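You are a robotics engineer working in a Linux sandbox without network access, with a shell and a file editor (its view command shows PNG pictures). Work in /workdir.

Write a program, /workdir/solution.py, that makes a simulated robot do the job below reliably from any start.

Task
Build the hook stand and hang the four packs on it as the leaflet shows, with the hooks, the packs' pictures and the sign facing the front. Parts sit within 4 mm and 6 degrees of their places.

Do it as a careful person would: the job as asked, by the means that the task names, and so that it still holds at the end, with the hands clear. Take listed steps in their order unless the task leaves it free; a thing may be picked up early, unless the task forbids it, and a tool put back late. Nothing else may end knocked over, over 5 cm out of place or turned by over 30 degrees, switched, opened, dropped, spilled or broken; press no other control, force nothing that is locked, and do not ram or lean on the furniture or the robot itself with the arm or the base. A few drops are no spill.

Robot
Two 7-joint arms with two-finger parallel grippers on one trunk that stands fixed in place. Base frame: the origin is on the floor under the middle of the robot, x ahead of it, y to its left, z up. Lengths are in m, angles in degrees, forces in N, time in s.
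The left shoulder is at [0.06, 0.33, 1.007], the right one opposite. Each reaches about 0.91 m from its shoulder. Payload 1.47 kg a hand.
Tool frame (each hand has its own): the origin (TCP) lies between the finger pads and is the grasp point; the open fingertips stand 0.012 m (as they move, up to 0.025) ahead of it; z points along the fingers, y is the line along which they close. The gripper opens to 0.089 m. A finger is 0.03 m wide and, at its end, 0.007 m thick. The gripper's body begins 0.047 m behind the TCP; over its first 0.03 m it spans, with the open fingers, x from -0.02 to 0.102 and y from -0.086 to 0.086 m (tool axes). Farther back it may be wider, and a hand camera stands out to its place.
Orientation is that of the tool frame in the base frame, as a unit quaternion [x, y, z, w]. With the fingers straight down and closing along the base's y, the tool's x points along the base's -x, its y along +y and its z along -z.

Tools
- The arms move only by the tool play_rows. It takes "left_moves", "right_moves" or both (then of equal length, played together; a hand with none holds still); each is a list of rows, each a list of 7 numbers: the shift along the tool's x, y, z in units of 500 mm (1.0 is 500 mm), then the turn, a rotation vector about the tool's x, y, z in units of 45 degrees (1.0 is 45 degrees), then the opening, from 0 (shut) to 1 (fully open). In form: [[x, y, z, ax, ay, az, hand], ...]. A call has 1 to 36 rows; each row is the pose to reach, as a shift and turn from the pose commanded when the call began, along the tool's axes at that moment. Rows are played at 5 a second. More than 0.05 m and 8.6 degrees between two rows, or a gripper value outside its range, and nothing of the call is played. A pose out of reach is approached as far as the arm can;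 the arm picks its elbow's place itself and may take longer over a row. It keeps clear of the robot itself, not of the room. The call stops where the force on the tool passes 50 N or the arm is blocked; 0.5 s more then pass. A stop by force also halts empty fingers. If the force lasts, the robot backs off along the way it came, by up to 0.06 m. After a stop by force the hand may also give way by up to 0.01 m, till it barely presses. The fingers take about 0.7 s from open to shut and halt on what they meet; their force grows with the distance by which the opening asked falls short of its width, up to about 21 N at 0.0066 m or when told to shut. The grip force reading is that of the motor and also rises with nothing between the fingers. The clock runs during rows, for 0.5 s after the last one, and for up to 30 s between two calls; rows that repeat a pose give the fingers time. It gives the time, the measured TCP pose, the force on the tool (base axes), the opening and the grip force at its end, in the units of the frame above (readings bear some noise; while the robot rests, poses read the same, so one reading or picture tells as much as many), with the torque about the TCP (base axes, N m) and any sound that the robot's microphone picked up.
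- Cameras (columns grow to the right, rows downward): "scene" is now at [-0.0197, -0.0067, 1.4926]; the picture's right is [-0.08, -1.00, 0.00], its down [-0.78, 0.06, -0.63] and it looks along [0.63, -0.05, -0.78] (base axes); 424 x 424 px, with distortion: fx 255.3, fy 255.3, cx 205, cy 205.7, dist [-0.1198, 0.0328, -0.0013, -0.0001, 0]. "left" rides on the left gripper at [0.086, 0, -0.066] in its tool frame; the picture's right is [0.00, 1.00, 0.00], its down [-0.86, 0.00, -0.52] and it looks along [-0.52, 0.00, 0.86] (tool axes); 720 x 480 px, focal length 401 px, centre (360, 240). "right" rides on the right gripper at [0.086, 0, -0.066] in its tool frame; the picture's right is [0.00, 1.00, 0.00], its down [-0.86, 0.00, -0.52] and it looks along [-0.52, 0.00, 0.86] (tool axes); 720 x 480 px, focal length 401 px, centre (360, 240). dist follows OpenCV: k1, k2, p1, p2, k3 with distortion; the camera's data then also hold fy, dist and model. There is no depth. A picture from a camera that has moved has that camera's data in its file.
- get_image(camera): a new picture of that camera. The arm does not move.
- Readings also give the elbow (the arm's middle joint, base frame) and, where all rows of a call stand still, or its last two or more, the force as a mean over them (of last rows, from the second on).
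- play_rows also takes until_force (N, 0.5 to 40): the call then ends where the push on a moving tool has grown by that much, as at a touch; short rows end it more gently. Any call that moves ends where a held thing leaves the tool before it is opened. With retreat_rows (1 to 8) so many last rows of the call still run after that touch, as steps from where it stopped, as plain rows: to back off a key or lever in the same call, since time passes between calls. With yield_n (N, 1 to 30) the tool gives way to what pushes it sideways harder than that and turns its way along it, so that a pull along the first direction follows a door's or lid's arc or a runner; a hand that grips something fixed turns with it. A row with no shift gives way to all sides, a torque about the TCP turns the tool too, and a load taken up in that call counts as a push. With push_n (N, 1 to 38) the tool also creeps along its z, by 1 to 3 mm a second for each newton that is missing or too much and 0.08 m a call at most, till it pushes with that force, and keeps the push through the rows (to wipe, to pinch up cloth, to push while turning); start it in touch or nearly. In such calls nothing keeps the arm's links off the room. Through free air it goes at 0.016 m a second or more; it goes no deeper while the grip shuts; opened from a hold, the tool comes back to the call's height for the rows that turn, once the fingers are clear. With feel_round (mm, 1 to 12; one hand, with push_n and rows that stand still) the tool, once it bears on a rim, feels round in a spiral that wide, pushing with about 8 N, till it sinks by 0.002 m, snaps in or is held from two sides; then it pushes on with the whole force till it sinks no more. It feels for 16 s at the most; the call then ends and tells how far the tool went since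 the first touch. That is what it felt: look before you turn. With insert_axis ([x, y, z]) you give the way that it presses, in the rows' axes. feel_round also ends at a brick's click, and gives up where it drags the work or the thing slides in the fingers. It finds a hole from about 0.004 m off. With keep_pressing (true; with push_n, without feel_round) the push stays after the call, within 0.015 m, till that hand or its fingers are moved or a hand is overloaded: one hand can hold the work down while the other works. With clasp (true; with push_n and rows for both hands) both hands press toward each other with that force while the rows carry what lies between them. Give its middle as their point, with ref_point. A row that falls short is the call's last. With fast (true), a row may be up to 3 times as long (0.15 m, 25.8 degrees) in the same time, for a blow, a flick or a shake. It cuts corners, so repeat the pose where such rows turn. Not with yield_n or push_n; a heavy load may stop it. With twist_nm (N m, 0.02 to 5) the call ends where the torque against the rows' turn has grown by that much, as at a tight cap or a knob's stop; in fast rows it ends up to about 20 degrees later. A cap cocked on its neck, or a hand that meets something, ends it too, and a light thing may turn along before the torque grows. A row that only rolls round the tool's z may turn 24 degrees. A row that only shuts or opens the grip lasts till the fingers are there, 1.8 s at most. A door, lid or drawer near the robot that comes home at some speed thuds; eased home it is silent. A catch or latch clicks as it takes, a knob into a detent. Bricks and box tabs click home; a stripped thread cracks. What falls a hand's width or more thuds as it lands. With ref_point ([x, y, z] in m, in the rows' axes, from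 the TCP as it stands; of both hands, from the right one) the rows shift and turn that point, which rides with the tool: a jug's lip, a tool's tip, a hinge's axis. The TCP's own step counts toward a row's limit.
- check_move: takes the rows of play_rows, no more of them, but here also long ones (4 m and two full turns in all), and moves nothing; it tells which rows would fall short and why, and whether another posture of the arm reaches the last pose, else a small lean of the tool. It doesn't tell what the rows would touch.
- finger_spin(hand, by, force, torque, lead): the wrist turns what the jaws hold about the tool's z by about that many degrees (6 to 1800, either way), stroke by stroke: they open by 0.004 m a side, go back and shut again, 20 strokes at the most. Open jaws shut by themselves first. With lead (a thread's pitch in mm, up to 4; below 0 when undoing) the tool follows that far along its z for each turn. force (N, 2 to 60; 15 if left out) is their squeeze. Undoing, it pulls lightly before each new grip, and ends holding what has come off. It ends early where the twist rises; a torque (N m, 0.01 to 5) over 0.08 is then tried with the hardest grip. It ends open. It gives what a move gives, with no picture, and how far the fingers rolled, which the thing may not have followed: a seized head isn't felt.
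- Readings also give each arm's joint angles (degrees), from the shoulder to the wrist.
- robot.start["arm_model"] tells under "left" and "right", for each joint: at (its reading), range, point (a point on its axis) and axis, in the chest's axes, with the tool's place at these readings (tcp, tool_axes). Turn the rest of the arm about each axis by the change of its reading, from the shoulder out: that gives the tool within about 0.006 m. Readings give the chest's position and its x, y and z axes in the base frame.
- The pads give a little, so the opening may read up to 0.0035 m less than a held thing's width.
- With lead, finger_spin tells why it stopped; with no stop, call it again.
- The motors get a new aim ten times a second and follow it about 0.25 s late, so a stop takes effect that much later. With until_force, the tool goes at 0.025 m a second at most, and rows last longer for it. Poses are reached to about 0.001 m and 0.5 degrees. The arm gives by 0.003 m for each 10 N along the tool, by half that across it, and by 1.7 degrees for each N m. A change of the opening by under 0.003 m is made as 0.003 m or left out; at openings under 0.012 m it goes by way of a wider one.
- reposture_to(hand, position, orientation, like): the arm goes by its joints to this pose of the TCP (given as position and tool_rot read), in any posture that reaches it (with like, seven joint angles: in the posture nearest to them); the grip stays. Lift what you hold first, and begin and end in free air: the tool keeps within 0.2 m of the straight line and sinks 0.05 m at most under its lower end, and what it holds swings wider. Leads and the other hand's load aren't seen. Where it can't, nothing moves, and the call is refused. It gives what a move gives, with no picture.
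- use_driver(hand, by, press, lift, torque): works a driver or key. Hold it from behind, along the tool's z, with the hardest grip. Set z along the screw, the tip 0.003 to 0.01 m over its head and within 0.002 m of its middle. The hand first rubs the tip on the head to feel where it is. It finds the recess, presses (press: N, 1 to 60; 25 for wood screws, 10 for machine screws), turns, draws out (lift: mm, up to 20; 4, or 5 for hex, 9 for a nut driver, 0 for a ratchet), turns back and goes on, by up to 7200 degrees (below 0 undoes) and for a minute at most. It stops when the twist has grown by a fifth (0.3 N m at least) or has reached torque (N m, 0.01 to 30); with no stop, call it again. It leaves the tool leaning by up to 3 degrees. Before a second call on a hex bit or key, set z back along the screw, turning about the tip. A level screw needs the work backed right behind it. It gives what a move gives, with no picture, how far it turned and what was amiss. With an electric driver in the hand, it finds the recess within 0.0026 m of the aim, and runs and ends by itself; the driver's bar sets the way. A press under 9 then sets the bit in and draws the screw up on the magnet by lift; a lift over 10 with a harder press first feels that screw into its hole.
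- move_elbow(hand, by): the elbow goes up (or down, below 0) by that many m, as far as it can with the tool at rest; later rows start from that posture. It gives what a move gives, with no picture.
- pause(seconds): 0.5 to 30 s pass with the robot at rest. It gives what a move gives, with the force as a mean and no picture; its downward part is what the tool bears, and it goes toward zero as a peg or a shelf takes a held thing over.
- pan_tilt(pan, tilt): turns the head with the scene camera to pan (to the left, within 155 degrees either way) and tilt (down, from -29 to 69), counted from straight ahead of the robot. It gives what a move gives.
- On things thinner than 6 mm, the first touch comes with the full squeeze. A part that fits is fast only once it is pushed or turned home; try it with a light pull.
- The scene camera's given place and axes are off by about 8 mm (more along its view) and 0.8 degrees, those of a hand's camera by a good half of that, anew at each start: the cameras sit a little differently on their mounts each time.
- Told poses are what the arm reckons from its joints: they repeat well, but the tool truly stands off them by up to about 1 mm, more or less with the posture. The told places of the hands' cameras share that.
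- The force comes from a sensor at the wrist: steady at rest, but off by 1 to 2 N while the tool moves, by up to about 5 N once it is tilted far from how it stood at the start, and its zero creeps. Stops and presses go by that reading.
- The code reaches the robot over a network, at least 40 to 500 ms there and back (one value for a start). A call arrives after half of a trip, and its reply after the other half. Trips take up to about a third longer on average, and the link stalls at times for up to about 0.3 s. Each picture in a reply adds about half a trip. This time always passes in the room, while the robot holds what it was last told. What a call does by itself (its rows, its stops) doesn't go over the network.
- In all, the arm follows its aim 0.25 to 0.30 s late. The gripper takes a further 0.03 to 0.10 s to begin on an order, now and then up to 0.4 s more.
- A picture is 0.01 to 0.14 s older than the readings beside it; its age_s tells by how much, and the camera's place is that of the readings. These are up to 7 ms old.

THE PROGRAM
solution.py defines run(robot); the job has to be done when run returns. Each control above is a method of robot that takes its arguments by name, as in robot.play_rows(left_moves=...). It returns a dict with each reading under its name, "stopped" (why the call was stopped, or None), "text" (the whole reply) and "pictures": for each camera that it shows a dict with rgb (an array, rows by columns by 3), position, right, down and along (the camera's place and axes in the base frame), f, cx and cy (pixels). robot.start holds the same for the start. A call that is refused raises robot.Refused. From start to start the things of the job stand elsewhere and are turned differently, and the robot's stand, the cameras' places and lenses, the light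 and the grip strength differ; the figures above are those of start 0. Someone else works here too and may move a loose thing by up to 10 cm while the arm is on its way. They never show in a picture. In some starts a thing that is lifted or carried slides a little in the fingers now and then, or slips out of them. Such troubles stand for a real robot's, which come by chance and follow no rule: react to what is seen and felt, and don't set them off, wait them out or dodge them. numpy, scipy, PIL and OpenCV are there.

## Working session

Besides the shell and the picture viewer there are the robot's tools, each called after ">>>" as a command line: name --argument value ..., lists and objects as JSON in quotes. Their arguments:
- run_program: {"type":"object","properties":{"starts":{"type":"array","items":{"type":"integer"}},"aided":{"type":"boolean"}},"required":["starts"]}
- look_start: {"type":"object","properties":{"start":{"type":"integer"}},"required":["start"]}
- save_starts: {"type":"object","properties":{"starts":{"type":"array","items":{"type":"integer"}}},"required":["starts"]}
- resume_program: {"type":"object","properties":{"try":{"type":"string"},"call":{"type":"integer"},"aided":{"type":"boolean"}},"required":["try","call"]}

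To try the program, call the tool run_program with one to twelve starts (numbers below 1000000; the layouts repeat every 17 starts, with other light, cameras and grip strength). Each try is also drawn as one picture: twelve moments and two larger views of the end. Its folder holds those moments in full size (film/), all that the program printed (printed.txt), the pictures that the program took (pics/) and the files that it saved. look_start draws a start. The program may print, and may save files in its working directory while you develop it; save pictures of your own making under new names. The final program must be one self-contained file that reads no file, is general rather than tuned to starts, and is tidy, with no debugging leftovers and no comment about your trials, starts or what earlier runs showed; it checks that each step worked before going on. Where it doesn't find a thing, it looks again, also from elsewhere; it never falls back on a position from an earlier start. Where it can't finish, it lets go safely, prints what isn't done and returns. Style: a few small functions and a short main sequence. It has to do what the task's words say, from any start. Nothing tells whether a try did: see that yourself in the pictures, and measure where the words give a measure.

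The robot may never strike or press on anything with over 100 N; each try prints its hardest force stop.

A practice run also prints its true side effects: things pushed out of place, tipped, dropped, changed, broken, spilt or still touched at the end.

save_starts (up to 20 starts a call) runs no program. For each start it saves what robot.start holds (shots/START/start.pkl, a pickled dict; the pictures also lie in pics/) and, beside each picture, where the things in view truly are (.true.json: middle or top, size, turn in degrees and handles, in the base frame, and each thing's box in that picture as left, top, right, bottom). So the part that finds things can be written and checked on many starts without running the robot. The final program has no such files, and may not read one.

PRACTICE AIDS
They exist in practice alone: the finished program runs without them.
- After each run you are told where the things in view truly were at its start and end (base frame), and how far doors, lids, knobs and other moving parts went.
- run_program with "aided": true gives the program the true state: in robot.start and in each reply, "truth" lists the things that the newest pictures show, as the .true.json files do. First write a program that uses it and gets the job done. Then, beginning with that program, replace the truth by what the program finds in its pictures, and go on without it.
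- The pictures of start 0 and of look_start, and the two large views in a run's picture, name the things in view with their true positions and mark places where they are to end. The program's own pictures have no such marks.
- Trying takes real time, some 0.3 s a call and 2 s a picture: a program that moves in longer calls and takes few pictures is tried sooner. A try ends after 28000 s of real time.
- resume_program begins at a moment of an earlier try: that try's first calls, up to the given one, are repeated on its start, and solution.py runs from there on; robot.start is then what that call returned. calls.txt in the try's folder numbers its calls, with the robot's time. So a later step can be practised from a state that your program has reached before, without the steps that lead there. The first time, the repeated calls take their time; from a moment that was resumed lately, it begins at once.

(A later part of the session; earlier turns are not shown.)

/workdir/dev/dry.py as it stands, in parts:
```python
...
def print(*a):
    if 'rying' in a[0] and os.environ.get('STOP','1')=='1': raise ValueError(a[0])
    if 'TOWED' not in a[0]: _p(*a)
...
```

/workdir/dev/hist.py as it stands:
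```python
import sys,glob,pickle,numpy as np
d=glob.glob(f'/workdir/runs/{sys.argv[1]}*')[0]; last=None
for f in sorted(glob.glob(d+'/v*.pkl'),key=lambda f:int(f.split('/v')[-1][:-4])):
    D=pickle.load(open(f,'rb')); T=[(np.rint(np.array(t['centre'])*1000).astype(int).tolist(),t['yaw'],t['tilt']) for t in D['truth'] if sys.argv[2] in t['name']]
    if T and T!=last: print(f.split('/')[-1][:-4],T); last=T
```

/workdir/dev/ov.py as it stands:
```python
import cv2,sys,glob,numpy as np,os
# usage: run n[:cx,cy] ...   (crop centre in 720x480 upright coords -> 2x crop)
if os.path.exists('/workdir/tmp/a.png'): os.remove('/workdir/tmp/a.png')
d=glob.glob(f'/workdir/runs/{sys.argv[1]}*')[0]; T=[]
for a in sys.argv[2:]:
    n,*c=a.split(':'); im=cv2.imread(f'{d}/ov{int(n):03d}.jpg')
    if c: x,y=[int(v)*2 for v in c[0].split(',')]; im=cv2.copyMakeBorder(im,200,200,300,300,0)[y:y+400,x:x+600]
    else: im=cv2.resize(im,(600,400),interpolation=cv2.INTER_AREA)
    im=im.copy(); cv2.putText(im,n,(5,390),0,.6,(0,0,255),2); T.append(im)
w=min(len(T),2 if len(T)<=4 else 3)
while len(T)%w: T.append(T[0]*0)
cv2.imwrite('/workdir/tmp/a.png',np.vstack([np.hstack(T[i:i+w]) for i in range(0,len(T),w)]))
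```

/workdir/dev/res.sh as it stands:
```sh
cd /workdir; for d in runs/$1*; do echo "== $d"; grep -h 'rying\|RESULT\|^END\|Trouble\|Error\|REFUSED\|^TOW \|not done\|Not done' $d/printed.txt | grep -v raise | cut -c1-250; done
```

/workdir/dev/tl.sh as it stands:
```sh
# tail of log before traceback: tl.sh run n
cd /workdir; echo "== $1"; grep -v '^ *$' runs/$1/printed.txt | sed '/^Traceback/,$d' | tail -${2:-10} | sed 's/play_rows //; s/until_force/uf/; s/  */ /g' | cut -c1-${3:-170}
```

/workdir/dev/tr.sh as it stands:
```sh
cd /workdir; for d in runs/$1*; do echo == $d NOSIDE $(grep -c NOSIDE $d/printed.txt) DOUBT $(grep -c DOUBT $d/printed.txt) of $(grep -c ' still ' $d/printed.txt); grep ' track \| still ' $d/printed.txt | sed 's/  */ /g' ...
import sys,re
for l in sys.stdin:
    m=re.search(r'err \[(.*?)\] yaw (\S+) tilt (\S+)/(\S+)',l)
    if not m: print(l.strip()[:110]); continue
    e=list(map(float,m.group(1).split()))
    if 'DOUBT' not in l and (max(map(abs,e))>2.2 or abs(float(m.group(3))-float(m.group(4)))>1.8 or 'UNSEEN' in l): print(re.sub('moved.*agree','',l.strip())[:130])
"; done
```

```bash
cd /workdir; sh dev/res.sh 022; sh dev/tr.sh 022; python3 dev/hist.py 022_start29 'display hook' | cut -c1-200
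```

```text
== runs/022_start13
TOW 109.92 [(0.135, 675.0, -97.0, -117), (-0.135, 590.0, -96.0, -83), (0.135, 527.0, -75.0, -109)] ['sign', 'cross bar']
TOW 2.17 [(-0.135, 489.0, -55.0, -87)] []
TOW 0.27 [] []
  REFUSED reposture_to it found no way there; nothing moved
  REFUSED reposture_to it found no way there; nothing moved
RESULT OK post 0,0,0/0/0 post 0,0,0/0/0 bar 0,-1,0/0/2 hook 0,-1,-1/0/4 hook 0,0,-1/0/4 hook 0,-1,-1/0/4 hook -1,-1,-1/0/4 pack 1,1,-2/0/1 pack 0,0,-2/0/1 pack 1,0,-2/0/1 pack 0,1,-2/0/1 sign 0,-1,0/0/2
END calls 501 real 1034 cpu 148
== runs/022_start16
TOW 51.42 [(-0.135, 630.0, 136.0, -51)] ['cross bar']
TOW 0.67 [] []
RESULT OK post 0,0,0/0/1 post 0,0,0/0/0 bar 0,-1,0/1/1 hook 0,-1,-1/1/4 hook 0,-1,-1/1/4 hook 0,-1,-1/1/4 hook 0,0,-1/1/4 pack 1,2,-2/0/1 pack 1,0,-2/1/1 pack 1,0,-2/0/1 pack 1,0,-2/0/1 sign 0,-2,0/1/1
END calls 421 real 917 cpu 133
== runs/022_start18
TOW 50.10 [(-0.135, 614.0, 151.0, -53)] ['cross bar']
TOW 0.42 [] []
RESULT OK post -1,0,0/0/0 post 0,0,0/0/0 bar 0,-1,0/0/1 hook 0,-1,-1/0/4 hook 0,-1,-1/0/4 hook -1,0,-1/0/4 hook -1,-1,-1/0/4 pack -1,-1,-2/1/1 pack 0,0,-2/0/1 pack -1,1,-2/0/1 pack -2,0,-2/0/1 sign 0,-1,0/0/1
END calls 426 real 889 cpu 140
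== runs/022_start23
TOW 58.83 [(-0.135, 522.0, -90.0, 40)] ['sign', 'cross bar']
TOW 0.14 [] []
RESULT OK post 1,-1,0/0/1 post 0,-1,0/0/1 bar 1,-2,0/0/2 hook 0,-2,-1/0/4 hook 0,-1,-1/0/4 hook 0,-1,-1/0/4 hook 0,-2,-1/0/4 pack 0,0,-2/0/1 pack 0,-2,-2/0/1 pack 0,-1,-2/1/1 pack 0,0,-2/0/1 sign 1,-2,0/0/2
END calls 432 real 965 cpu 142
== runs/022_start25
TOW 196.17 [(0.135, 696.0, 133.0, 95), (-0.135, 593.0, 105.0, 60), (0.135, 560.0, 127.0, 76)] ['sign', 'cross bar', 'yellow pack']
TOW 0.65 [] []
  REFUSED reposture_to it found no way there; nothing moved
RESULT BAD post 0,-1,0/0/0 post 0,-1,0/0/0 bar 0,-1,0/0/4 hook -1,-1,-2/0/6 hook -2,-1,-2/0/6 hook 0,-1,-2/0/6 hook -1,-2,-2/0/6 pack -1,1,-2/0/1 pack 0,1,-2/0/1 pack 0,1,-2/0/1 pack -1,1,-2/0/1 sign -1,-2,0/0/4
END calls 517 real 1142 cpu 215
== runs/022_start29
TOW 100.64 [(-0.135, 636.0, 27.0, -157), (0.135, 635.0, 72.0, -175)] ['sign', 'cross bar']
Trying again: the base is not where it was.
TOW 132.85 [(0.135, 707.0, 3.0, 173), (-0.135, 625.0, 66.0, -160), (0.135, 624.0, 97.0, -173)] []
TOW 2.40 [(-0.135, 614.0, 89.0, -175)] []
TOW 2.06 [] []
Trying again: the post 1 does not go home.
Trying again: the base is not where it was.
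Trying again: the base is not where it was.
Trying again: the base is not where it was.
Trying again: the base is not where it was.
Trying again: the base is not where it was.
Trying again: the base is not where it was.
Trying again: the base is not where it was.
Trying again: the base is not where it was.
Stopped: the hook 4 could not be put in its place. Not done: hook 1, hook 2, hook 3, hook 4, red pack, yellow pack, green pack, purple pack, sign.
RESULT BAD post 0,0,0/0/0 post 0,0,0/0/0 bar 0,0,0/0/0 hook 47,-154,-140/112/2 hook -19,-154,-140/112/2 hook -85,-154,-140/112/2 hook -151,-154,-140/112/2 pack 251,356,-88/72/0 pack 106,255,-88/92/0 pack -33,395,-88/56/0 pack -234,443,-88/-148/0 sign
END calls 638 real 1359 cpu 225
== runs/022_start13 NOSIDE 0 DOUBT 0 of 0
v338 track hook 4  0.93 err [-0.2 -0.8 1.6] yaw 0.4 tilt 2.3/0
== runs/022_start16 NOSIDE 0 DOUBT 0 of 0
== runs/022_start18 NOSIDE 0 DOUBT 0 of 0
v266 track hook 4  0.91 err [-0.3 -0.8 0.1] yaw 0.2 tilt 4.0/1
v269 track hook 4  0.88 err [-0.4 -0.7 -0.2] yaw 0.1 tilt 0.2/4
v273 track hook 4  0.88 err [-0. -1.4 -0.9] yaw 0.0 tilt 0.2/4
== runs/022_start23 NOSIDE 0 DOUBT 0 of 0
v263 track hook 3  0.90 err [-0.4 -0.4 0.6] yaw -0.5 tilt 3.5/1
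v281 track hook 4  0.87 err [-0.7 0.3 -0.5] yaw 0.3 tilt 0.1/2
== runs/022_start25 NOSIDE 0 DOUBT 0 of 0
== runs/022_start29 NOSIDE 0 DOUBT 0 of 0
v172 track post 1*  0.65 err [ 0.5 -0. 5.9] yaw -0.1 tilt 0.3/0 [-0.7 1.4 2. ][ 0. 0. -0.3]
v188 track post 1*  0.65 err [ 0.2 -0.3 7.7] yaw -0.2 tilt 0.4/0 [-0.3 1.6 1.4][ 0. 0. -0.3]
v193 track post 1*  0.63 err [-0.4 0.1 7.7] yaw -0.2 tilt 0.5/0 [-0.5 1.8 1.6][ 0. 0. -0.2]
v198 track post 1*  0.64 err [-0.4 0.3 7.4] yaw -0.2 tilt 0.1/0 [-0.2 1.7 1.5][-0. 0. -0.2]
v204 track post 1*  0.65 err [-0.1 -0.3 7.9] yaw -0.2 tilt 0.3/0 [-0.3 1.7 1.4][-0. 0. -0.3]
v209 track post 1*  0.65 err [-0.5 -0.5 7.9] yaw -0.2 tilt 0.5/1 [-0.3 2. 1.4][-0. 0. -0.2]
v214 track post 1*  0.63 err [-0.2 -0.3 6.6] yaw -0.2 tilt 0.4/0 [-0.1 1.7 1.3][-0. 0. -0.3]
v220 track post 1*  0.69 err [-0.6 0.3 7.4] yaw -0.2 tilt 0.5/1 [-0.1 1.8 1.2][-0. 0. -0.2]
v225 track post 1*  0.59 err [-0.7 0.2 7.7] yaw -0.2 tilt 0.3/0 [-0.2 2.1 1.5][-0. 0. -0.2]
v230 track post 1*  0.65 err [-0.2 0.4 6.9] yaw -0.2 tilt 0.2/0 [-0.2 1.7 1.3][-0. 0. -0.3]
v236 track post 1*  0.68 err [-1. 0.3 7.9] yaw -0.2 tilt 0.2/0 [-0.1 1.8 1.1][-0. 0. -0.2]
v241 track post 1*  0.62 err [-0.9 0.1 6.9] yaw -0.1 tilt 0.5/1 [-0.1 2.1 1.3][-0. -0. -0.2]
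v246 track post 1*  0.64 err [-1.1 -0.2 6.6] yaw -0.1 tilt 0.1/0 [-0.1 1.5 1.1][-0.1 0. -0.3]
v252 track post 1*  0.67 err [0. 0.4 6.7] yaw -0.1 tilt 0.4/1 [-0.2 1.8 1.2][-0. 0. -0.3]
v300 track post 2*  0.60 err [ 3.7 0.3 -2.6] yaw -0.6 tilt 0.1/0 [-1.1 0. 0.8][-0. -0.4 -0.1]
v306 track post 2*  0.63 err [ 2.8 0.5 -2.1] yaw -0.7 tilt 0.4/0 [-0.8 0.1 1.2][-0.1 -0.3 -0.1]
v312 track post 2*  0.59 err [ 3.5 1.2 -2.6] yaw -0.6 tilt 0.7/1 [-1.7 0.8 -0.7][-0.1 -0.2 -0.2]
v473 track hook 4  0.95 err [ 0.4 0.3 -1.7] yaw 0.0 tilt 0.0/5
v506 track hook 4  0.84 err [3.4 0.2 2.1] yaw -0.5 tilt 3.2/0
v509 track hook 4  0.80 err [ 3.4 -0. 2. ] yaw -0.5 tilt 0.3/3
v513 track hook 4  0.82 err [4. 0.5 2.2] yaw -0.0 tilt 0.3/4
v516 track hook 4  0.78 err [4.3 0.2 2.4] yaw 0.2 tilt 0.4/4
v519 track hook 4  0.85 err [3.9 0. 2.1] yaw 0.2 tilt 0.3/4
v523 track hook 4  0.89 err [ 4.2 -0.1 1.9] yaw 0.2 tilt 0.3/4
v526 track hook 4  0.77 err [3.6 0. 2.1] yaw -0.3 tilt 0.2/3
v529 track hook 4  0.77 err [3.9 0.1 2.6] yaw -0.3 tilt 0.2/3
v533 track hook 4  0.76 err [3.9 0.4 2.1] yaw -0.3 tilt 0.1/4
v536 track hook 4  0.77 err [ 4.1 -0.8 2.4] yaw 0.1 tilt 0.5/4
v539 track hook 4  0.81 err [4.3 0.6 1.9] yaw 0.1 tilt 0.5/4
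v543 track hook 4  0.90 err [ 3.7 -0.4 1.7] yaw 0.1 tilt 0.5/4
v546 track hook 4  0.79 err [ 3.6 -0.2 2.3] yaw -0.4 tilt 0.1/4
v549 track hook 4  0.78 err [ 4.1 -0.4 2.4] yaw -0.3 tilt 0.3/3
v553 track hook 4  0.78 err [ 4.2 -0.3 1.7] yaw -0.3 tilt 0.1/4
v580 track hook 4  0.84 err [3.4 0.5 1.8] yaw 0.1 tilt 6.8/7
v613 track hook 4  0.78 err [ 2.3 -0.4 0.9] yaw 0.1 tilt 0.2/0
v004 [([585, 375, 780], -62.0, 1), ([608, 333, 780], -62.0, 1), ([630, 291, 780], -62.0, 1), ([653, 248, 780], -62.0, 1)]
v300 [([585, 375, 780], -62.0, 2), ([608, 333, 780], -62.0, 2), ([630, 291, 780], -62.0, 2), ([653, 248, 780], -62.0, 2)]
v376 [([520, 80, 967], -174.0, 1), ([608, 333, 780], -62.0, 3), ([630, 291, 780], -62.0, 2), ([653, 249, 780], -62.0, 2)]
v379 [([519, 90, 946], -176.0, 1), ([608, 333, 780], -62.0, 3), ([630, 291, 780], -62.0, 2), ([653, 249, 780], -62.0, 2)]
v383 [([519, 90, 942], -176.0, 1), ([608, 333, 780], -62.0, 3), ([630, 291, 780], -62.0, 2), ([653, 249, 780], -62.0, 2)]
v386 [([518, 90, 951], -177.0, 1), ([608, 333, 780], -62.0, 3), ([630, 291, 780], -62.0, 2), ([653, 249, 780], -62.0, 2)]
v389 [([518, 91, 946], -178.0, 1), ([608, 333, 780], -62.0, 3), ([630, 291, 780], -62.0, 2), ([653, 249, 780], -62.0, 2)]
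v393 [([518, 92, 946], -178.0, 1), ([608, 333, 780], -62.0, 3), ([630, 291, 780], -62.0, 2), ([653, 249, 780], -62.0, 2)]
v398 [([301, 579, 1079], -180.0, 0), ([608, 333, 780], -62.0, 3), ([630, 291, 780], -62.0, 2), ([653, 249, 780], -62.0, 2)]
v401 [([301, 580, 1079], -180.0, 0), ([608, 333, 780], -62.0, 3), ([630, 291, 780], -62.0, 2), ([653, 249, 780], -62.0, 2)]
v405 [([518, 88, 966], -176.0, 0), ([608, 333, 780], -62.0, 3), ([630, 291, 780], -62.0, 2), ([653, 249, 780], -62.0, 2)]
v410 [([301, 579, 1078], -180.0, 0), ([608, 333, 780], -62.0, 3), ([630, 291, 780], -62.0, 2), ([653, 249, 780], -62.0, 2)]
v417 [([476, 662, 792], 180.0, 7), ([608, 333, 780], -62.0, 3), ([630, 291, 780], -62.0, 2), ([653, 249, 780], -62.0, 2)]
v422 [([477, 657, 749], -180.0, 7), ([608, 333, 780], -62.0, 3), ([630, 291, 780], -62.0, 2), ([653, 249, 780], -62.0, 2)]
v434 [([518, 88, 965], -176.0, 1), ([608, 333, 780], -62.0, 3), ([630, 291, 780], -62.0, 2), ([653, 249, 780], -62.0, 2)]
v439 [([302, 580, 1077], 180.0, 0), ([608, 333, 780], -62.0, 3), ([630, 291, 780], -62.0, 2), ([653, 249, 780], -62.0, 2)]
v446 [([519, 89, 965], -176.0, 0), ([608, 333, 780], -62.0, 3), ([630, 291, 780], -62.0, 2), ([653, 249, 780], -62.0, 2)]
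v449 [([519, 89, 946], -176.0, 1), ([608, 333, 780], -62.0, 3), ([630, 291, 780], -62.0, 2), ([653, 249, 780], -62.0, 2)]
v453 [([519, 91, 942], -177.0, 1), ([608, 333, 780], -62.0, 3), ([630, 291, 780], -62.0, 2), ([653, 249, 780], -62.0, 2)]
v456 [([518, 91, 952], -176.0, 2), ([608, 333, 780], -62.0, 3), ([630, 291, 780], -62.0, 2), ([653, 249, 780], -62.0, 2)]
v459 [([518, 91, 946], -177.0, 2), ([608, 333, 780], -62.0, 3), ([630, 291, 780], -62.0, 2), ([653, 249, 780], -62.0, 2)]
v463 [([517, 93, 935], -177.0, 2), ([608, 333, 780], -62.0, 3), ([630, 291, 780], -62.0, 2), ([653, 249, 780], -62.0, 2)]
v466 [([518, 92, 951], -177.0, 2), ([608, 333, 780], -62.0, 3), ([630, 291, 780], -62.0, 2), ([653, 249, 780], -62.0, 2)]
v469 [([517, 92, 945], -177.0, 2), ([608, 333, 780], -62.0, 3), ([630, 291, 780], -62.0, 2), ([653, 249, 780], -62.0, 2)]
v473 [([516, 91, 943], -178.0, 5), ([608, 333, 780], -62.0, 3), ([630, 291, 780], -62.0, 2), ([653, 249, 780], -62.0, 2)]
v476 [([516, 92, 951], -178.0, 5), ([608, 333, 780], -62.0, 3), ([630, 291, 780], -62.0, 2), ([653, 249, 780], -62.0, 2)]
v481 [([303, 579, 1077], 180.0, 0), ([608, 333, 780], -62.0, 3), ([630, 291, 780], -62.0, 2), ([653, 249, 780], -62.0, 2)]
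v484 [([303, 579, 1076], 180.0, 0), ([608, 333, 780], -62.0, 3), ([630, 291, 780], -62.0, 2), ([653, 249, 780], -62.0, 2)]
v488 [([476, 663, 792], 179.0, 8), ([608, 333, 780], -62.0, 3), ([630, 291, 780], -62.0, 2), ([653, 249, 780], -62.0, 2)]
v493 [([475, 657, 749], 179.0, 7), ([608, 333, 780], -62.0, 3), ([630, 291, 780], -62.0, 2), ([653, 249, 780], -62.0, 2)]
v506 [([515, 88, 964], -176.0, 0), ([608, 333, 780], -62.0, 3), ([630, 291, 780], -62.0, 2), ([653, 249, 780], -62.0, 2)]
v509 [([516, 89, 945], -176.0, 3), ([608, 333, 780], -62.0, 3), ([630, 291, 780], -62.0, 2), ([653, 249, 780], -62.0, 2)]
v513 [([514, 90, 945], -177.0, 4), ([608, 333, 780], -62.0, 3), ([630, 291, 780], -62.0, 2), ([653, 249, 780], -62.0, 2)]
v516 [([512, 92, 948], -178.0, 4), ([608, 333, 780], -62.0, 3), ([630, 291, 780], -62.0, 2), ([653, 249, 780], -62.0, 2)]
v519 [([513, 92, 942], -178.0, 4), ([608, 333, 780], -62.0, 3), ([630, 291, 780], -62.0, 2), ([653, 249, 780], -62.0, 2)]
v523 [([513, 92, 935], -178.0, 4), ([608, 333, 780], -62.0, 3), ([630, 291, 780], -62.0, 2), ([653, 249, 780], -62.0, 2)]
v526 [([514, 91, 948], -177.0, 3), ([608, 333, 780], -62.0, 3), ([630, 291, 780], -62.0, 2), ([653, 249, 780], -62.0, 2)]
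v529 [([513, 91, 942], -177.0, 3), ([608, 333, 780], -62.0, 3), ([630, 291, 780], -62.0, 2), ([653, 249, 780], -62.0, 2)]
v533 [([513, 90, 942], -177.0, 4), ([608, 333, 780], -62.0, 3), ([630, 291, 780], -62.0, 2), ([653, 249, 780], -62.0, 2)]
v536 [([513, 92, 947], -178.0, 4), ([608, 333, 780], -62.0, 3), ([630, 291, 780], -62.0, 2), ([653, 249, 780], -62.0, 2)]
v539 [([513, 92, 942], -178.0, 4), ([608, 333, 780], -62.0, 3), ([630, 291, 780], -62.0, 2), ([653, 249, 780], -62.0, 2)]
v543 [([514, 92, 935], -177.0, 4), ([608, 333, 780], -62.0, 3), ([630, 291, 780], -62.0, 2), ([653, 249, 780], -62.0, 2)]
v546 [([514, 90, 947], -176.0, 4), ([608, 333, 780], -62.0, 3), ([630, 291, 780], -62.0, 2), ([653, 249, 780], -62.0, 2)]
v549 [([513, 91, 945], -177.0, 3), ([608, 333, 780], -62.0, 3), ([630, 291, 780], -62.0, 2), ([653, 249, 780], -62.0, 2)]
v553 [([512, 92, 946], -177.0, 4), ([608, 333, 780], -62.0, 3), ([630, 291, 780], -62.0, 2), ([653, 249, 780], -62.0, 2)]
v556 [([513, 93, 947], -178.0, 4), ([608, 333, 780], -62.0, 3), ([630, 291, 780], -62.0, 2), ([653, 249, 780], -62.0, 2)]
v561 [([297, 580, 1076], 180.0, 0), ([608, 333, 780], -62.0, 3), ([630, 291, 780], -62.0, 2), ([653, 249, 780], -62.0, 2)]
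v568 [([513, 89, 963], -176.0, 4), ([608, 333, 780], -62.0, 3), ([630, 291, 780], -62.0, 2), ([653, 249, 780], -62.0, 2)]
v573 [([298, 579, 1076], -180.0, 0), ([608, 333, 780], -62.0, 3), ([630, 291, 780], -62.0, 2), ([653, 249, 780], -62.0, 2)]
v580 [([472, 662, 789], -180.0, 7), ([608, 333, 780], -62.0, 3), ([630, 291, 780], -62.0, 2), ([653, 249, 780], -62.0, 2)]
v585 [([472, 658, 749], -180.0, 7), ([608, 333, 780], -62.0, 3), ([630, 291, 780], -62.0, 2), ([653, 249, 780], -62.0, 2)]
v598 [([516, 88, 964], -177.0, 0), ([608, 333, 780], -62.0, 3), ([630, 291, 780], -62.0, 2), ([653, 249, 780], -62.0, 2)]
v603 [([299, 580, 1076], 180.0, 0), ([608, 333, 780], -62.0, 3), ([630, 291, 780], -62.0, 2), ([653, 249, 780], -62.0, 2)]
v606 [([298, 580, 1076], 180.0, 0), ([608, 333, 780], -62.0, 3), ([630, 291, 780], -62.0, 2), ([653, 249, 780], -62.0, 2)]
v610 [([515, 89, 965], -177.0, 0), ([608, 333, 780], -62.0, 3), ([630, 291, 780], -62.0, 2), ([653, 249, 780], -62.0, 2)]
v613 [([517, 90, 946], -176.0, 0), ([608, 333, 780], -62.0, 3), ([630, 291, 780], -62.0, 2), ([653, 249, 780], -62.0, 2)]
v617 [([517, 89, 945], -177.0, 1), ([608, 333, 780], -62.0, 3), ([630, 291, 780], -62.0, 2), ([653, 249, 780], -62.0, 2)]
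v620 [([515, 90, 949], -177.0, 1), ([608, 333, 780], -62.0, 3), ([630, 291, 780], -62.0, 2), ([653, 249, 780], -62.0, 2)]
v625 [([298, 580, 1076], 180.0, 1), ([608, 333, 780], -62.0, 3), ([630, 291, 780], -62.0, 2), ([653, 249, 780], -62.0, 2)]
v632 [([474, 662, 789], 180.0, 7), ([608, 333, 780], -62.0, 3), ([630, 291, 780], -62.0, 2), ([653, 249, 780], -62.0, 2)]
v637 [([474, 658, 749], 180.0, 7), ([608, 333, 780], -62.0, 3), ([630, 291, 780], -62.0, 2), ([653, 249, 780], -62.0, 2)]
```

```bash
cd /workdir && python3 dev/hist.py 022_start25 'cross bar' | tail -9 | cut -c1-200; python3 dev/hist.py 022_start25 'offer sign' | tail -5; grep 'PLAN' runs/022_start25/printed.txt | tail -8 | cut -c1-60; sh dev/tl.sh 022_start25 18 150
```

```text
v368 [([534, 129, 921], -105.0, 3)]
v372 [([534, 129, 921], -105.0, 0)]
v394 [([535, 129, 921], -105.0, 3)]
v398 [([534, 129, 921], -105.0, 3)]
v421 [([535, 129, 921], -105.0, 4)]
v425 [([534, 129, 921], -105.0, 4)]
v470 [([535, 129, 921], -105.0, 4)]
v509 [([535, 129, 921], -105.0, 0)]
v515 [([535, 129, 921], -105.0, 4)]
v049 [([602, 700, 769], 180.0, 0)]
v496 [([535, 129, 1015], 75.0, 0)]
v503 [([535, 129, 984], 75.0, 0)]
v509 [([535, 129, 959], 75.0, 0)]
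v515 [([536, 128, 959], 75.0, 4)]
#296 PLAN hook 3 left w 15 at [-0.  0. 14.] tilt 0 cam [-1. 
#322 PLAN hook 4 left w 15 at [-0.  0. 14.] tilt 0 cam [-1. 
#346 PLAN yellow pack left w 40 at [-0.  -0.  81.9] tilt 0 c
#372 PLAN red pack right w 40 at [-0.  -0.  81.9] tilt -0 ca
#398 PLAN green pack right w 40 at [ 0.   1.7 81.7] tilt -10
#425 PLAN purple pack right w 40 at [ 0.   1.7 81.7] tilt 10
#443 PLAN purple pack left w 40 at [-0.  -0.  81.9] tilt 0 c
#483 PLAN sign left w 4 at [ 1.1  0.  48.5] tilt 10 cam [-1.
== 022_start25
 v500 track sign* moved [0.9 0. 0.2][-0.1 -0. -0.2] agree 0.78 err [ 0.1 1.5 -0.3] yaw 0.2 tilt 0.0/0 [ 0.7 -0.3 0.2][-0. -0.1 -0.2]
 #501 left {'uf': 8} f [ 0.8 0. -0.3] w 4.0 T [ 1. 11. -3.] 
 v503 fit post 1 moved [ 0. 0. -0.][-0. -0. 0.] agree 0.00 err [-0. -0.3 0.1] yaw -0.3 tilt 0.4/0 UNSEEN
 v503 fit post 2 moved [ 0. 0. -0.][-0. 0. -0.] agree 0.00 err [ 0.3 -0.5 -0. ] yaw -0.7 tilt 0.3/0 UNSEEN
 v505 best sign 1 0.77 [535. 129.6 983.2] err [ 0. 0.6 -0.8] yaw 0.2 tilt 0.1/0 cpu 213
 v505 track sign* moved [-0.1 -0. -0.3][-0. -0. -0.1] agree 0.76 err [ 0. 0.6 -0.8] yaw 0.2 tilt 0.0/0 [ 0.8 -0.7 0.3][-0. -0.1 -0.2]
 #506 left {'uf': 8} f [ 0.8 0. -0.4] w 4.0 T [ 1. 13. -4.] 
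 #507 left {'uf': 5} f [0.2 0.3 2. ] w 4.0 T [ 1. 20. -4.] 
 v509 fit post 1 moved [-0. 0. -0.][ 0. 0. -0.] agree 0.00 err [-0. -0.3 0.1] yaw -0.3 tilt 0.4/0 UNSEEN
 v509 fit post 2 moved [0. 0. 0.][-0. -0. 0.] agree 0.00 err [ 0.3 -0.5 -0. ] yaw -0.7 tilt 0.3/0 UNSEEN
 v511 best sign 1 0.76 [535.1 129.7 959.1] err [0.1 0.7 0.1] yaw 0.2 tilt 0.2/0 cpu 214
 v511 track sign* moved [-0. -0. 0.5][-0. 0.2 -0. ] agree 0.76 err [0.1 0.7 0.1] yaw 0.2 tilt 0.2/0 [0.2 0.5 0.9][ 0.1 0. -0.2]
 misfit sign 0.6 0.2deg [ 0.3 0.2 -0.5]
 v515 fit sign moved [-0.2 -0.5 -0. ][-0.4 0.1 -0. ] agree 0.79 err [-0.6 1.1 0.5] yaw 0.2 tilt 0.5/4 
 misfit sign 0.3 0.4deg [-0.2 -0.5 -0. ]
 misfit sign 0.3 0.4deg [-0.2 -0.5 -0. ]
RESULT BAD post 0,-1,0/0/0 post 0,-1,0/0/0 bar 0,-1,0/0/4 hook -1,-1,-2/0/6 hook -2,-1,-2/0/6 hook 0,-1,-2/0/6 hook -1,-2,-2/0/6 pack -1,1,-2/0/1 pack
END calls 517 real 1142 cpu 215
```

```bash
cd /workdir && grep -H RESULT runs/0{14,15,16,17,18,19,20,21,22}*/printed.txt | grep 'pack -\?[0-9],-\?[0-9],' | python3 -c "
import sys,re
for l in sys.stdin:
    print(l.split('/')[1], ' '.join(n[0]+t for n,t in re.findall(r'(\w+) \S+/\S+/(\d+)',l)))
"; python3 dev/hist.py 022_start25 'display hook' | tail -22 | python3 -c "
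import sys
for l in sys.stdin: print(l[:4],[(c[2],t) for c,y,t in eval(l[5:])])"; ls runs/022_start25/ | grep -v '^ov\|^v'
```

```text
014_start1 p0 p0 b2 h5 h5 h5 h5 p0 p1 p0 p1 s0
014_start9 p0 p0 b3 h5 h5 h5 h5 p0 p1 p0 p0 s0
016_start11 p0 p0 b2 h5 h5 h5 h5 p1 p2 p2 p1 s2
016_start12 p1 p0 b2 h5 h5 h5 h5 p0 p0 p2 p2 s0
016_start14 p0 p0 b0 h3 h3 h3 h3 p1 p1 p0 p0 s0
016_start16 p0 p0 b0 h3 h3 h3 h3 p1 p1 p1 p1 s0
016_start19 p1 p1 b4 h6 h7 h7 h7 p0 p1 p1 p1 s0
016_start21 p0 p0 b2 h4 h4 h4 h4 p1 p1 p1 p1 s2
020_start10 p0 p1 b2 h4 h4 h4 h4 p1 p1 p1 p1 s2
020_start3 p1 p0 b2 h4 h4 h4 h4 p1 p1 p1 p1 s2
021_start0 p1 p1 b2 h4 h4 h4 h4 p1 p1 p1 p1 s2
021_start13 p1 p1 b2 h5 h5 h5 h5 p3 p1 p0 p0 s0
021_start19 p0 p1 b2 h4 h4 h4 h4 p1 p1 p1 p1 s2
022_start13 p0 p0 b2 h4 h4 h4 h4 p1 p1 p1 p1 s2
022_start16 p1 p0 b1 h4 h4 h4 h4 p1 p1 p1 p1 s1
022_start18 p0 p0 b1 h4 h4 h4 h4 p1 p1 p1 p1 s1
022_start23 p1 p1 b2 h4 h4 h4 h4 p1 p1 p1 p1 s2
022_start25 p0 p0 b4 h6 h6 h6 h6 p1 p1 p1 p1 s4
v285 [(780, 2), (780, 2), (967, 1), (920, 2)]
v288 [(780, 2), (780, 2), (947, 1), (920, 2)]
v292 [(780, 2), (780, 2), (922, 1), (920, 3)]
v296 [(780, 2), (780, 2), (920, 2), (920, 3)]
v311 [(780, 2), (967, 0), (920, 2), (920, 3)]
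v314 [(780, 2), (945, 0), (920, 2), (920, 3)]
v318 [(780, 2), (921, 0), (920, 2), (920, 3)]
v322 [(780, 2), (920, 2), (920, 2), (920, 3)]
v335 [(966, 1), (920, 2), (920, 2), (920, 3)]
v338 [(946, 1), (920, 2), (920, 2), (920, 3)]
v342 [(921, 1), (920, 2), (920, 2), (920, 3)]
v346 [(921, 0), (920, 3), (920, 2), (920, 3)]
v368 [(920, 3), (918, 6), (919, 5), (919, 5)]
v372 [(921, 0), (920, 3), (920, 3), (920, 3)]
v394 [(920, 3), (919, 6), (919, 5), (918, 6)]
v398 [(920, 3), (919, 5), (919, 5), (919, 5)]
v421 [(919, 4), (918, 6), (918, 7), (918, 6)]
v425 [(919, 4), (918, 6), (918, 6), (918, 6)]
v466 [(918, 6), (918, 6), (918, 6), (918, 6)]
v470 [(918, 6), (918, 6), (918, 6), (918, 6)]
v509 [(920, 3), (920, 3), (920, 3), (920, 3)]
v515 [(918, 6), (918, 6), (918, 6), (918, 6)]
calls.txt
film
film.png
pics
printed.txt
solution.py
```

View /workdir/runs/022_start25/film.png

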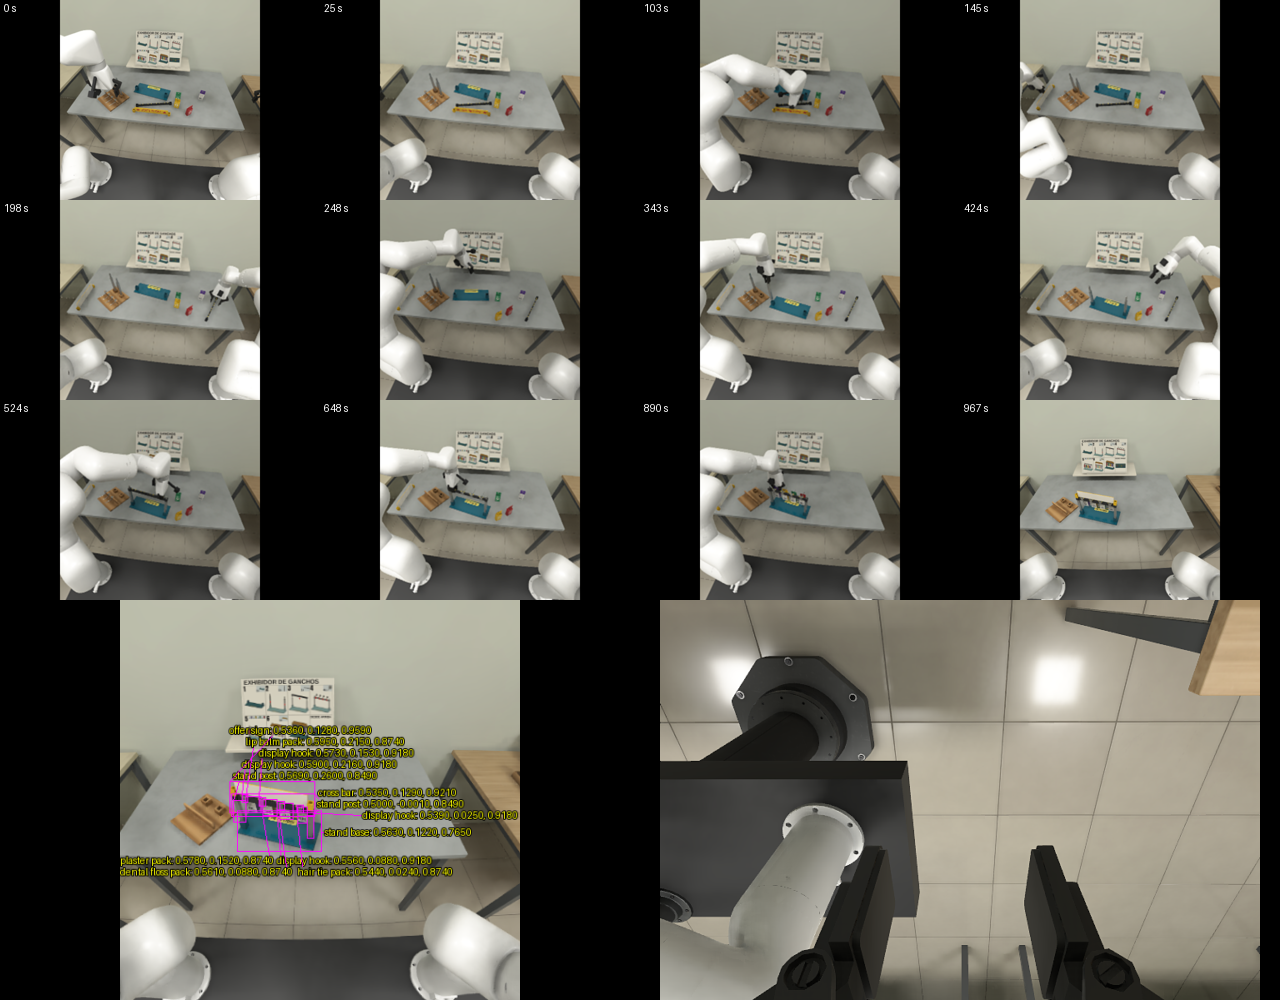

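```bash
cd /workdir && for r in 016_start14 016_start16 016_start19 021_start19 021_start0 022_start13 022_start16 022_start18 022_start23 022_start25; do echo $r $(python3 dev/hist.py $r 'cross bar' | python3 -c "
import sys
o=None
for l in sys.stdin:
    c,y,t=eval(l[5:])[0]
    if c[2]<924 and c[2]>915 and t!=o: print(l[:4]+':%d'%t,end=' '); o=t
") $(grep RESULT runs/$r/printed.txt | grep -o 'pack [^/]*' | cut -d, -f2); done; for r in 022_start18 022_start25; do awk '/PLAN.*pack/{p=1} /PLAN sign/{p=0} p' runs/$r/printed.txt | grep "'until_force': 5" | grep 'w 39' | cut -c1-90; done
```

```text
016_start14 v158:0 v239:1 v243:0 1 0 -355 -270
016_start16 v156:0 v325:3 v353:4 v376:3 v419:4 v423:0 v426:3 v430:0 v433:4 v437:0 v440:4 v444:0 v447:4 v451:0 v454:3 v458:0 1 2 2 2
016_start19 v172:0 v342:3 v365:4 -33 -1 -2 1
021_start19 v174:0 v340:1 v374:2 v488:1 v494:2 1 -1 -1 -1
021_start0 v281:0 v451:1 v477:2 v546:3 v550:2 -3 -1 -2 0
022_start13 v242:0 v248:1 v273:0 v427:2 v493:1 v495:0 v499:2 1 0 0 1
022_start16 v166:0 v293:1 v317:2 v413:1 2 0 0 0
022_start18 v170:0 v297:2 v301:1 v327:2 v418:0 v424:1 -1 0 1 0
022_start23 v185:0 v312:2 v316:1 v335:2 v424:1 v430:2 0 -2 -1 0
022_start25 v239:0 v368:3 v372:0 v394:3 v421:4 v509:0 v515:4 1 1 1 1
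  #295 play_rows left {'until_force': 5} f [ 0.2 -0.1  0.6] w 39.5 T [ 0.  3. -1.]  
  #321 play_rows right {'until_force': 5} f [-0.6  0.3  0. ] w 39.5 T [ -4. -10.  -3.]  
  #346 play_rows right {'until_force': 5} f [-0.8  0.   0.5] w 39.5 T [ -2. -12.  -3.]  
  #372 play_rows right {'until_force': 5} f [-0.7  0.4  0.4] w 39.5 T [-8. -8. -6.]  
  #110 play_rows left {'until_force': 5} f [0.3 0.2 0. ] w 39.3 T [-3.  5. -1.]  
  #127 play_rows left {'until_force': 5} f [0.4 0.2 0.1] w 39.3 T [-3.  6.  0.]  
  #366 play_rows left {'until_force': 5} f [1.1 0.  1.6] w 39.5 T [ 2. 14.  0.]  
  #392 play_rows right {'until_force': 5} f [-0.2 -0.4  0.9] w 39.5 T [ 5. -3. -1.]  
  #419 play_rows right {'until_force': 5} f [ 0.3 -0.1  1.6] w 39.5 T [ 4.  1. -2.]  
  #464 play_rows left {'until_force': 5} f [ 1.   0.  -0.1] w 39.5 T [-1. 16. -2.]  
```

```bash
cd /workdir && grep -A14 'PLAN hook 4' runs/022_start29/printed.txt | head -16 | sed 's/  */ /g' | cut -c1-150; python3 dev/ov.py 022_start29 376 405
```

```text
#363 PLAN hook 4 left w 15 at [-0. 0. 14.] tilt 0 cam [-1. 0. -0.] cost 0.0 cpu 150
 v368 fit hook 4 moved [-0.5 -1.7 -0. ][ 0.1 -0.1 0.8] agree 0.81 err [ 1.1 0.7 -1. ] yaw 0.7 tilt 2.2/2 
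 #370 play_rows left {'until_force': 5} f [-0.4 0.4 -0.3] w 29.1 T [-10. -6. 0.] 
 #372 play_rows left {'until_force': 10} f [-0.4 0.4 -1. ] w 14.9 T [-10. -6. 0.] 
 v376 fit base moved [ 0.3 -5.8 -0. ][ 0. 0. -2.] agree 0.51 err [ 1.1 0.2 -0.6] yaw -0.3 tilt 0.1/0 
 v376 fit cross bar moved [0. 0. 0.][ 0. -0. 0.] agree 0.06 err [-1.4 4.9 -0.9] yaw -2.2 tilt 0.4/0 UNSEEN
 v376 best hook 4 1 0.88 [519. 80.2 963.6] err [-1. 0.2 -3.4] yaw -0.1 tilt 0.5/1 cpu 152
 v376 track hook 4 moved [-0. -0. -0.][ 0. 0. -0.] agree 0.82 err [-0.7 0.4 -1.6] yaw -0.1 tilt 0.1/1 
 #377 play_rows left {'until_force': 8} f [-0.6 0.5 -0.5] w 14.9 T [-11. -9. 0.] 
 v379 fit base moved [-0. 0.2 -0.1][ 0. 0. -0.2] agree 0.48 err [ 1.2 0. -0.7] yaw -0.5 tilt 0.1/0 
 v379 fit cross bar moved [ 0. -0. 0.][0. 0. 0.] agree 0.17 err [-1.5 4.7 -1. ] yaw -2.4 tilt 0.4/0 UNSEEN
 v379 track hook 4 moved [-0. 0. -0.][ 0. 0. -0.] agree 0.86 err [-0.4 0.1 -1.2] yaw -0.3 tilt 0.1/1 
 #380 play_rows left {'until_force': 8} f [-0.4 0.3 -1. ] w 14.9 T [-8. -6. 1.] 
 #381 play_rows left {'until_force': 5} f [-0.3 0.6 -0.1] w 14.9 T [-14. -4. 1.] stopped in row 3 (left hand): the force on the tool changed by as muc
 v383 fit base moved [ 0.6 -0. -0.1][ 0. 0. -0.4] agree 0.48 err [ 0.5 -0. -0.8] yaw -0.9 tilt 0.1/0 
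--
```

View /workdir/tmp/a.png

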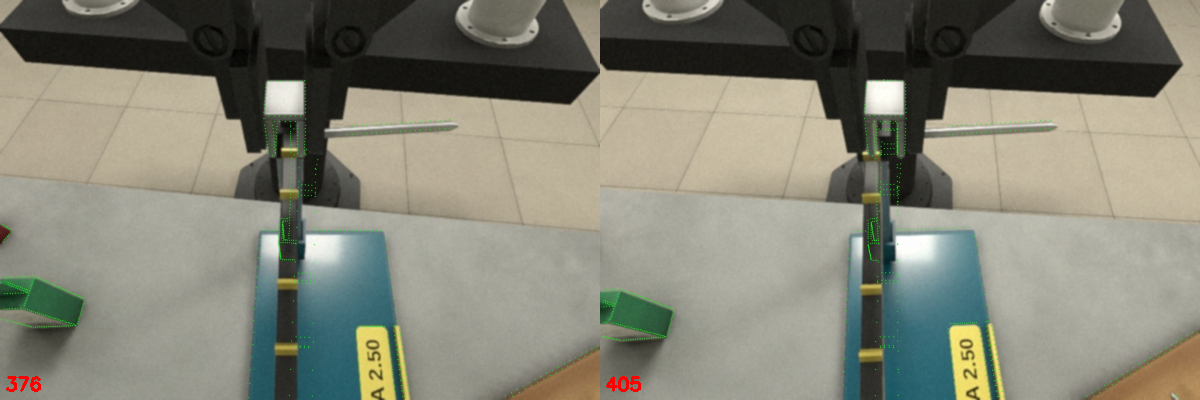

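```bash
cd /workdir && sed '/PLAN hook 4/,$d' runs/022_start29/printed.txt | sed -n '/#1[5-6][0-9] PLAN post/,$p' | grep 'fit base\|fit post\|fit cross\|PLAN\|located\|rying' | sed 's/  */ /g; s/agree//; s/moved//; s/\.\([] ]\)/\1/g; s/-0\([] ]\)/0\1/g' | cut -c1-105 | awk 'NR<5||NR>14'
```

```text
(no output)
```

```bash
cd /workdir && sed '/PLAN hook 4/,$d' runs/022_start29/printed.txt | sed -n '/PLAN post/,$p' | grep 'fit base\|fit post\|fit cross\|PLAN\|located\|rying' | sed 's/  */ /g; s/agree//; s/moved//; s/\.\([] ]\)/\1/g; s/-0\([] ]\)/0\1/g' | cut -c1-105 | awk 'NR<5||NR>17'; python3 dev/ov.py 022_start29 298 304
```

```text
#147 PLAN post 1 left w 10 at [ 0 -2.3 192.4] tilt -20 cam [0 -0.9 -0.3] cost 0.0 cpu 92
 v152 fit post 1  [-1.4 -0.5 0.1][ 0.3 0.1 -0.4]  0.89 err [ 0.6 0.4 -1 ] yaw -0.6 tilt 0.4/0 
 v160 fit base  [ 1 -0.7 0.2][0 0 0.2]  0.81 err [ 0.2 1.1 -0.4] yaw -0.2 tilt 0.0/0 
 v166 fit base  [0 0.3 0.1][0 0 0.1]  0.80 err [ 0.2 0.8 -0.3] yaw -0.1 tilt 0.0/0 
 misfit post 1 6.9 0.5deg [0.2 0.4 6.9]
 v225 fit base  [ 0 -0.3 0 ][0 0 0]  0.83 err [-0.3 0.8 0.6] yaw -0.1 tilt 0.0/0 
 v230 fit base  [0 0 0][0 0 0]  0.84 err [-0.3 0.8 0.6] yaw -0.2 tilt 0.0/0 
 v236 fit base  [-0.1 0.3 0 ][0 0 0]  0.81 err [-0.2 0.5 0.7] yaw -0.2 tilt 0.0/0 
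 misfit post 1 7.2 0.2deg [ 0.2 -0.4 7.2]
 v241 fit base  [ 0.1 -0.1 0 ][0 0 0]  0.85 err [-0.3 0.6 0.7] yaw -0.2 tilt 0.0/0 
 v246 fit base  [ 0 -0.2 0 ][0 0 0]  0.86 err [-0.4 0.7 0.7] yaw -0.2 tilt 0.0/0 
 v252 fit base  [-0.2 0.1 0.1][0 0 0]  0.80 err [-0.1 0.7 0.8] yaw -0.2 tilt 0.0/0 
 misfit post 1 5.9 0.4deg [0.2 0.1 5.9]
Trying again: the post 1 does not go home.
 #264 located,  [ 0.6 1.6 -1.2][-0.1 0 -0.1] err [-0.6 -1 -0.4] yaw -0.2 tilt 0.1/0
 v268 fit base  [-2.6 0 0 ][0 0 -0.2]  0.50 err [ 2 -0.8 -0.5] yaw -0.5 tilt 0.1/0 
 v274 fit base  [ 0.2 0.1 0 ][0 0 -0.1]  0.55 err [ 1.9 -0.9 -0.5] yaw -0.5 tilt 0.1/0 
 v280 fit base  [-0.4 0.2 -0.1][0 0 -0.2]  0.55 err [ 2.2 -1.1 -0.6] yaw -0.7 tilt 0.1/0 
 misfit post 1 0.2 0.3deg [0 -0.3 0.2]
 v286 fit post 1  [-0.3 -0.1 0.1][0 0.3 -0.3]  0.87 err [ 1.7 0.6 -0.6] yaw -1.0 tilt 0.2/0 
 misfit post 1 0.2 0.4deg [-0.1 0.3 0.1]
 misfit post 1 0.2 0.4deg [-0.1 0.3 0.1]
#286 PLAN post 2 left w 10 at [ 0 -3.4 191.9] tilt -30 cam [0 -0.9 -0.5] cost 0.0 cpu 134
 v293 fit post 2  [-1.6 -0.3 0 ][ 0.2 0.1 -0.4]  0.93 err [ 0.8 1.4 -1 ] yaw -0.5 tilt 0.3/0 
 v300 fit base  [0 0 0][0 0 0]  0.00 err [ 2.2 -1.1 -0.6] yaw -0.7 tilt 0.1/0 UNSEEN
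 v306 fit base  [ 0 -1.1 0 ][0 0 0]  0.62 err [ 2.1 0 -0.6] yaw -0.7 tilt 0.1/0 
 v312 fit base  [ 0.5 5.5 0 ][ 0 0 2.3]  0.50 err [ 2.2 -5.5 -0.6] yaw 1.7 tilt 0.1/0 
 misfit post 2 1.9 2.3deg [-1.7 -2.1 1 ]
 v318 fit post 2  [-2.7 0 0 ][ 0.1 -0.1 -0.7]  0.78 err [ 1.3 0.5 -0.6] yaw 1.0 tilt 0.2/0 
 misfit post 2 2.9 0.7deg [ 0 -2.7 0 ]
 misfit post 2 2.9 0.7deg [ 0 -2.7 0 ]
 v325 fit post 1  [3.2 2.6 0 ][0 1.8 -1.1]  0.74 err [ 0 -3.2 -0.6] yaw 0.3 tilt 2.0/0 
 v331 fit post 2  [-0.2 -1 -0.4][ 0.3 0.3 -0.9]  0.83 err [-0.1 0 -1.1] yaw 0.1 tilt 0.5/0 
#331 PLAN cross bar right w 8 at [-68.9 0 29.5] tilt 10 cam [1 0 0.2] cost 0.4 cpu 140
 v336 fit cross bar  [0.4 0.1 0.1][ 0 0 -0.1]  0.89 err [-0.4 0.2 -0.2] yaw -0.4 tilt 0.0/0 
 v345 fit post 1  [0 0 0][ 0 0 0]  0.39 err [ 0 -3.2 -0.6] yaw 0.3 tilt 2.0/0 UNSEEN
 v345 fit post 2  [0 0 0][0 0 0]  0.00 err [-0.1 0 -1.1] yaw 0.1 tilt 0.5/0 UNSEEN
 v351 fit post 1  [ 0.1 0 0 ][ 0 0.1 -0.1]  0.80 err [ 0 -2.8 -0.6] yaw 0.1 tilt 2.1/0 
 v351 fit post 2  [0 0 0][0 0 0]  0.00 err [-0.1 0 -1.1] yaw 0.1 tilt 0.5/0 UNSEEN
 v357 fit post 1  [0 0 0][0 0 0]  0.04 err [ 0 -3.8 -0.6] yaw 0.1 tilt 2.1/0 UNSEEN
 v357 fit post 2  [0 0 0][0 0 0]  0.00 err [-0.1 0 -1.1] yaw 0.1 tilt 0.5/0 UNSEEN
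 misfit cross bar 1.0 0.4deg [-0.8 0.4 -0.6]
 v363 fit cross bar  [ 0.5 -0.5 0 ][ 0 0.4 -0.1]  0.73 err [ 0.5 -0.8 -0.9] yaw -0.2 tilt 0.4/0 
 misfit cross bar 0.8 0.4deg [-0.5 0.5 0 ]
 misfit cross bar 0.8 0.4deg [-0.5 0.5 0 ][ WARN:0@0.015] global loadsave.cpp:275 findDecoder imread_('/workdir/runs/022_start29/ov298.jpg'): can't open/read file: check file path/integrity
Traceback (most recent call last):
  File "/workdir/dev/ov.py", line 8, in <module>
    else: im=cv2.resize(im,(600,400),interpolation=cv2.INTER_AREA)
             ~~~~~~~~~~^^^^^^^^^^^^^^^^^^^^^^^^^^^^^^^^^^^^^^^^^^^
cv2.error: OpenCV(4.12.0) /io/opencv/modules/imgproc/src/resize.cpp:4208: error: (-215:Assertion failed) !ssize.empty() in function 'resize'
```

```bash
cd /workdir && python3 dev/ov.py 022_start29 268 312; cat dev/off.py
```

```text
import pickle,sys,time,re,glob
sys.path.insert(0,'/workdir')
import solution as S
from solution import *
class R: pass
def rundir(run): return f'/workdir/runs/{run[:-1]}' if run[-1]=='/' else sorted(glob.glob(f'/workdir/runs/{run}*'))[0]
def state(run,n):
    d=rundir(run); i=int(re.search(r'start(\d+)',d).group(1))
    r=R(); r.start=pickle.load(open(f'/workdir/shots/{i%17}/start.pkl','rb')); b=Bench(r)
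    return b,view(b,run,n)
def view(b,run,n,poses=True):
    d=rundir(run)
    D=pickle.load(open(f'{d}/v{n:03d}.pkl','rb')); A={a.side:a for a in b.arms}; P={p.name:p for p in b.parts}
    a=A[D['side']]; a.width,a.mount,a.told_mount,a.grey=D['width'],D['mount'],D['told_mount'],D['grey']
    if poses:
        for name,T,h,s in D['parts']: P[name].pose,P[name].holder,P[name].support=T,A.get(h),P.get(s)
    v=View(a,D['picture'],b.parts); a.tool=a.aim=v.tool; v.n=n; S.TRUTH[:]=D['truth']; q=a.solve(a.tool)
    if q is not None: a.joints=q
    return v
```

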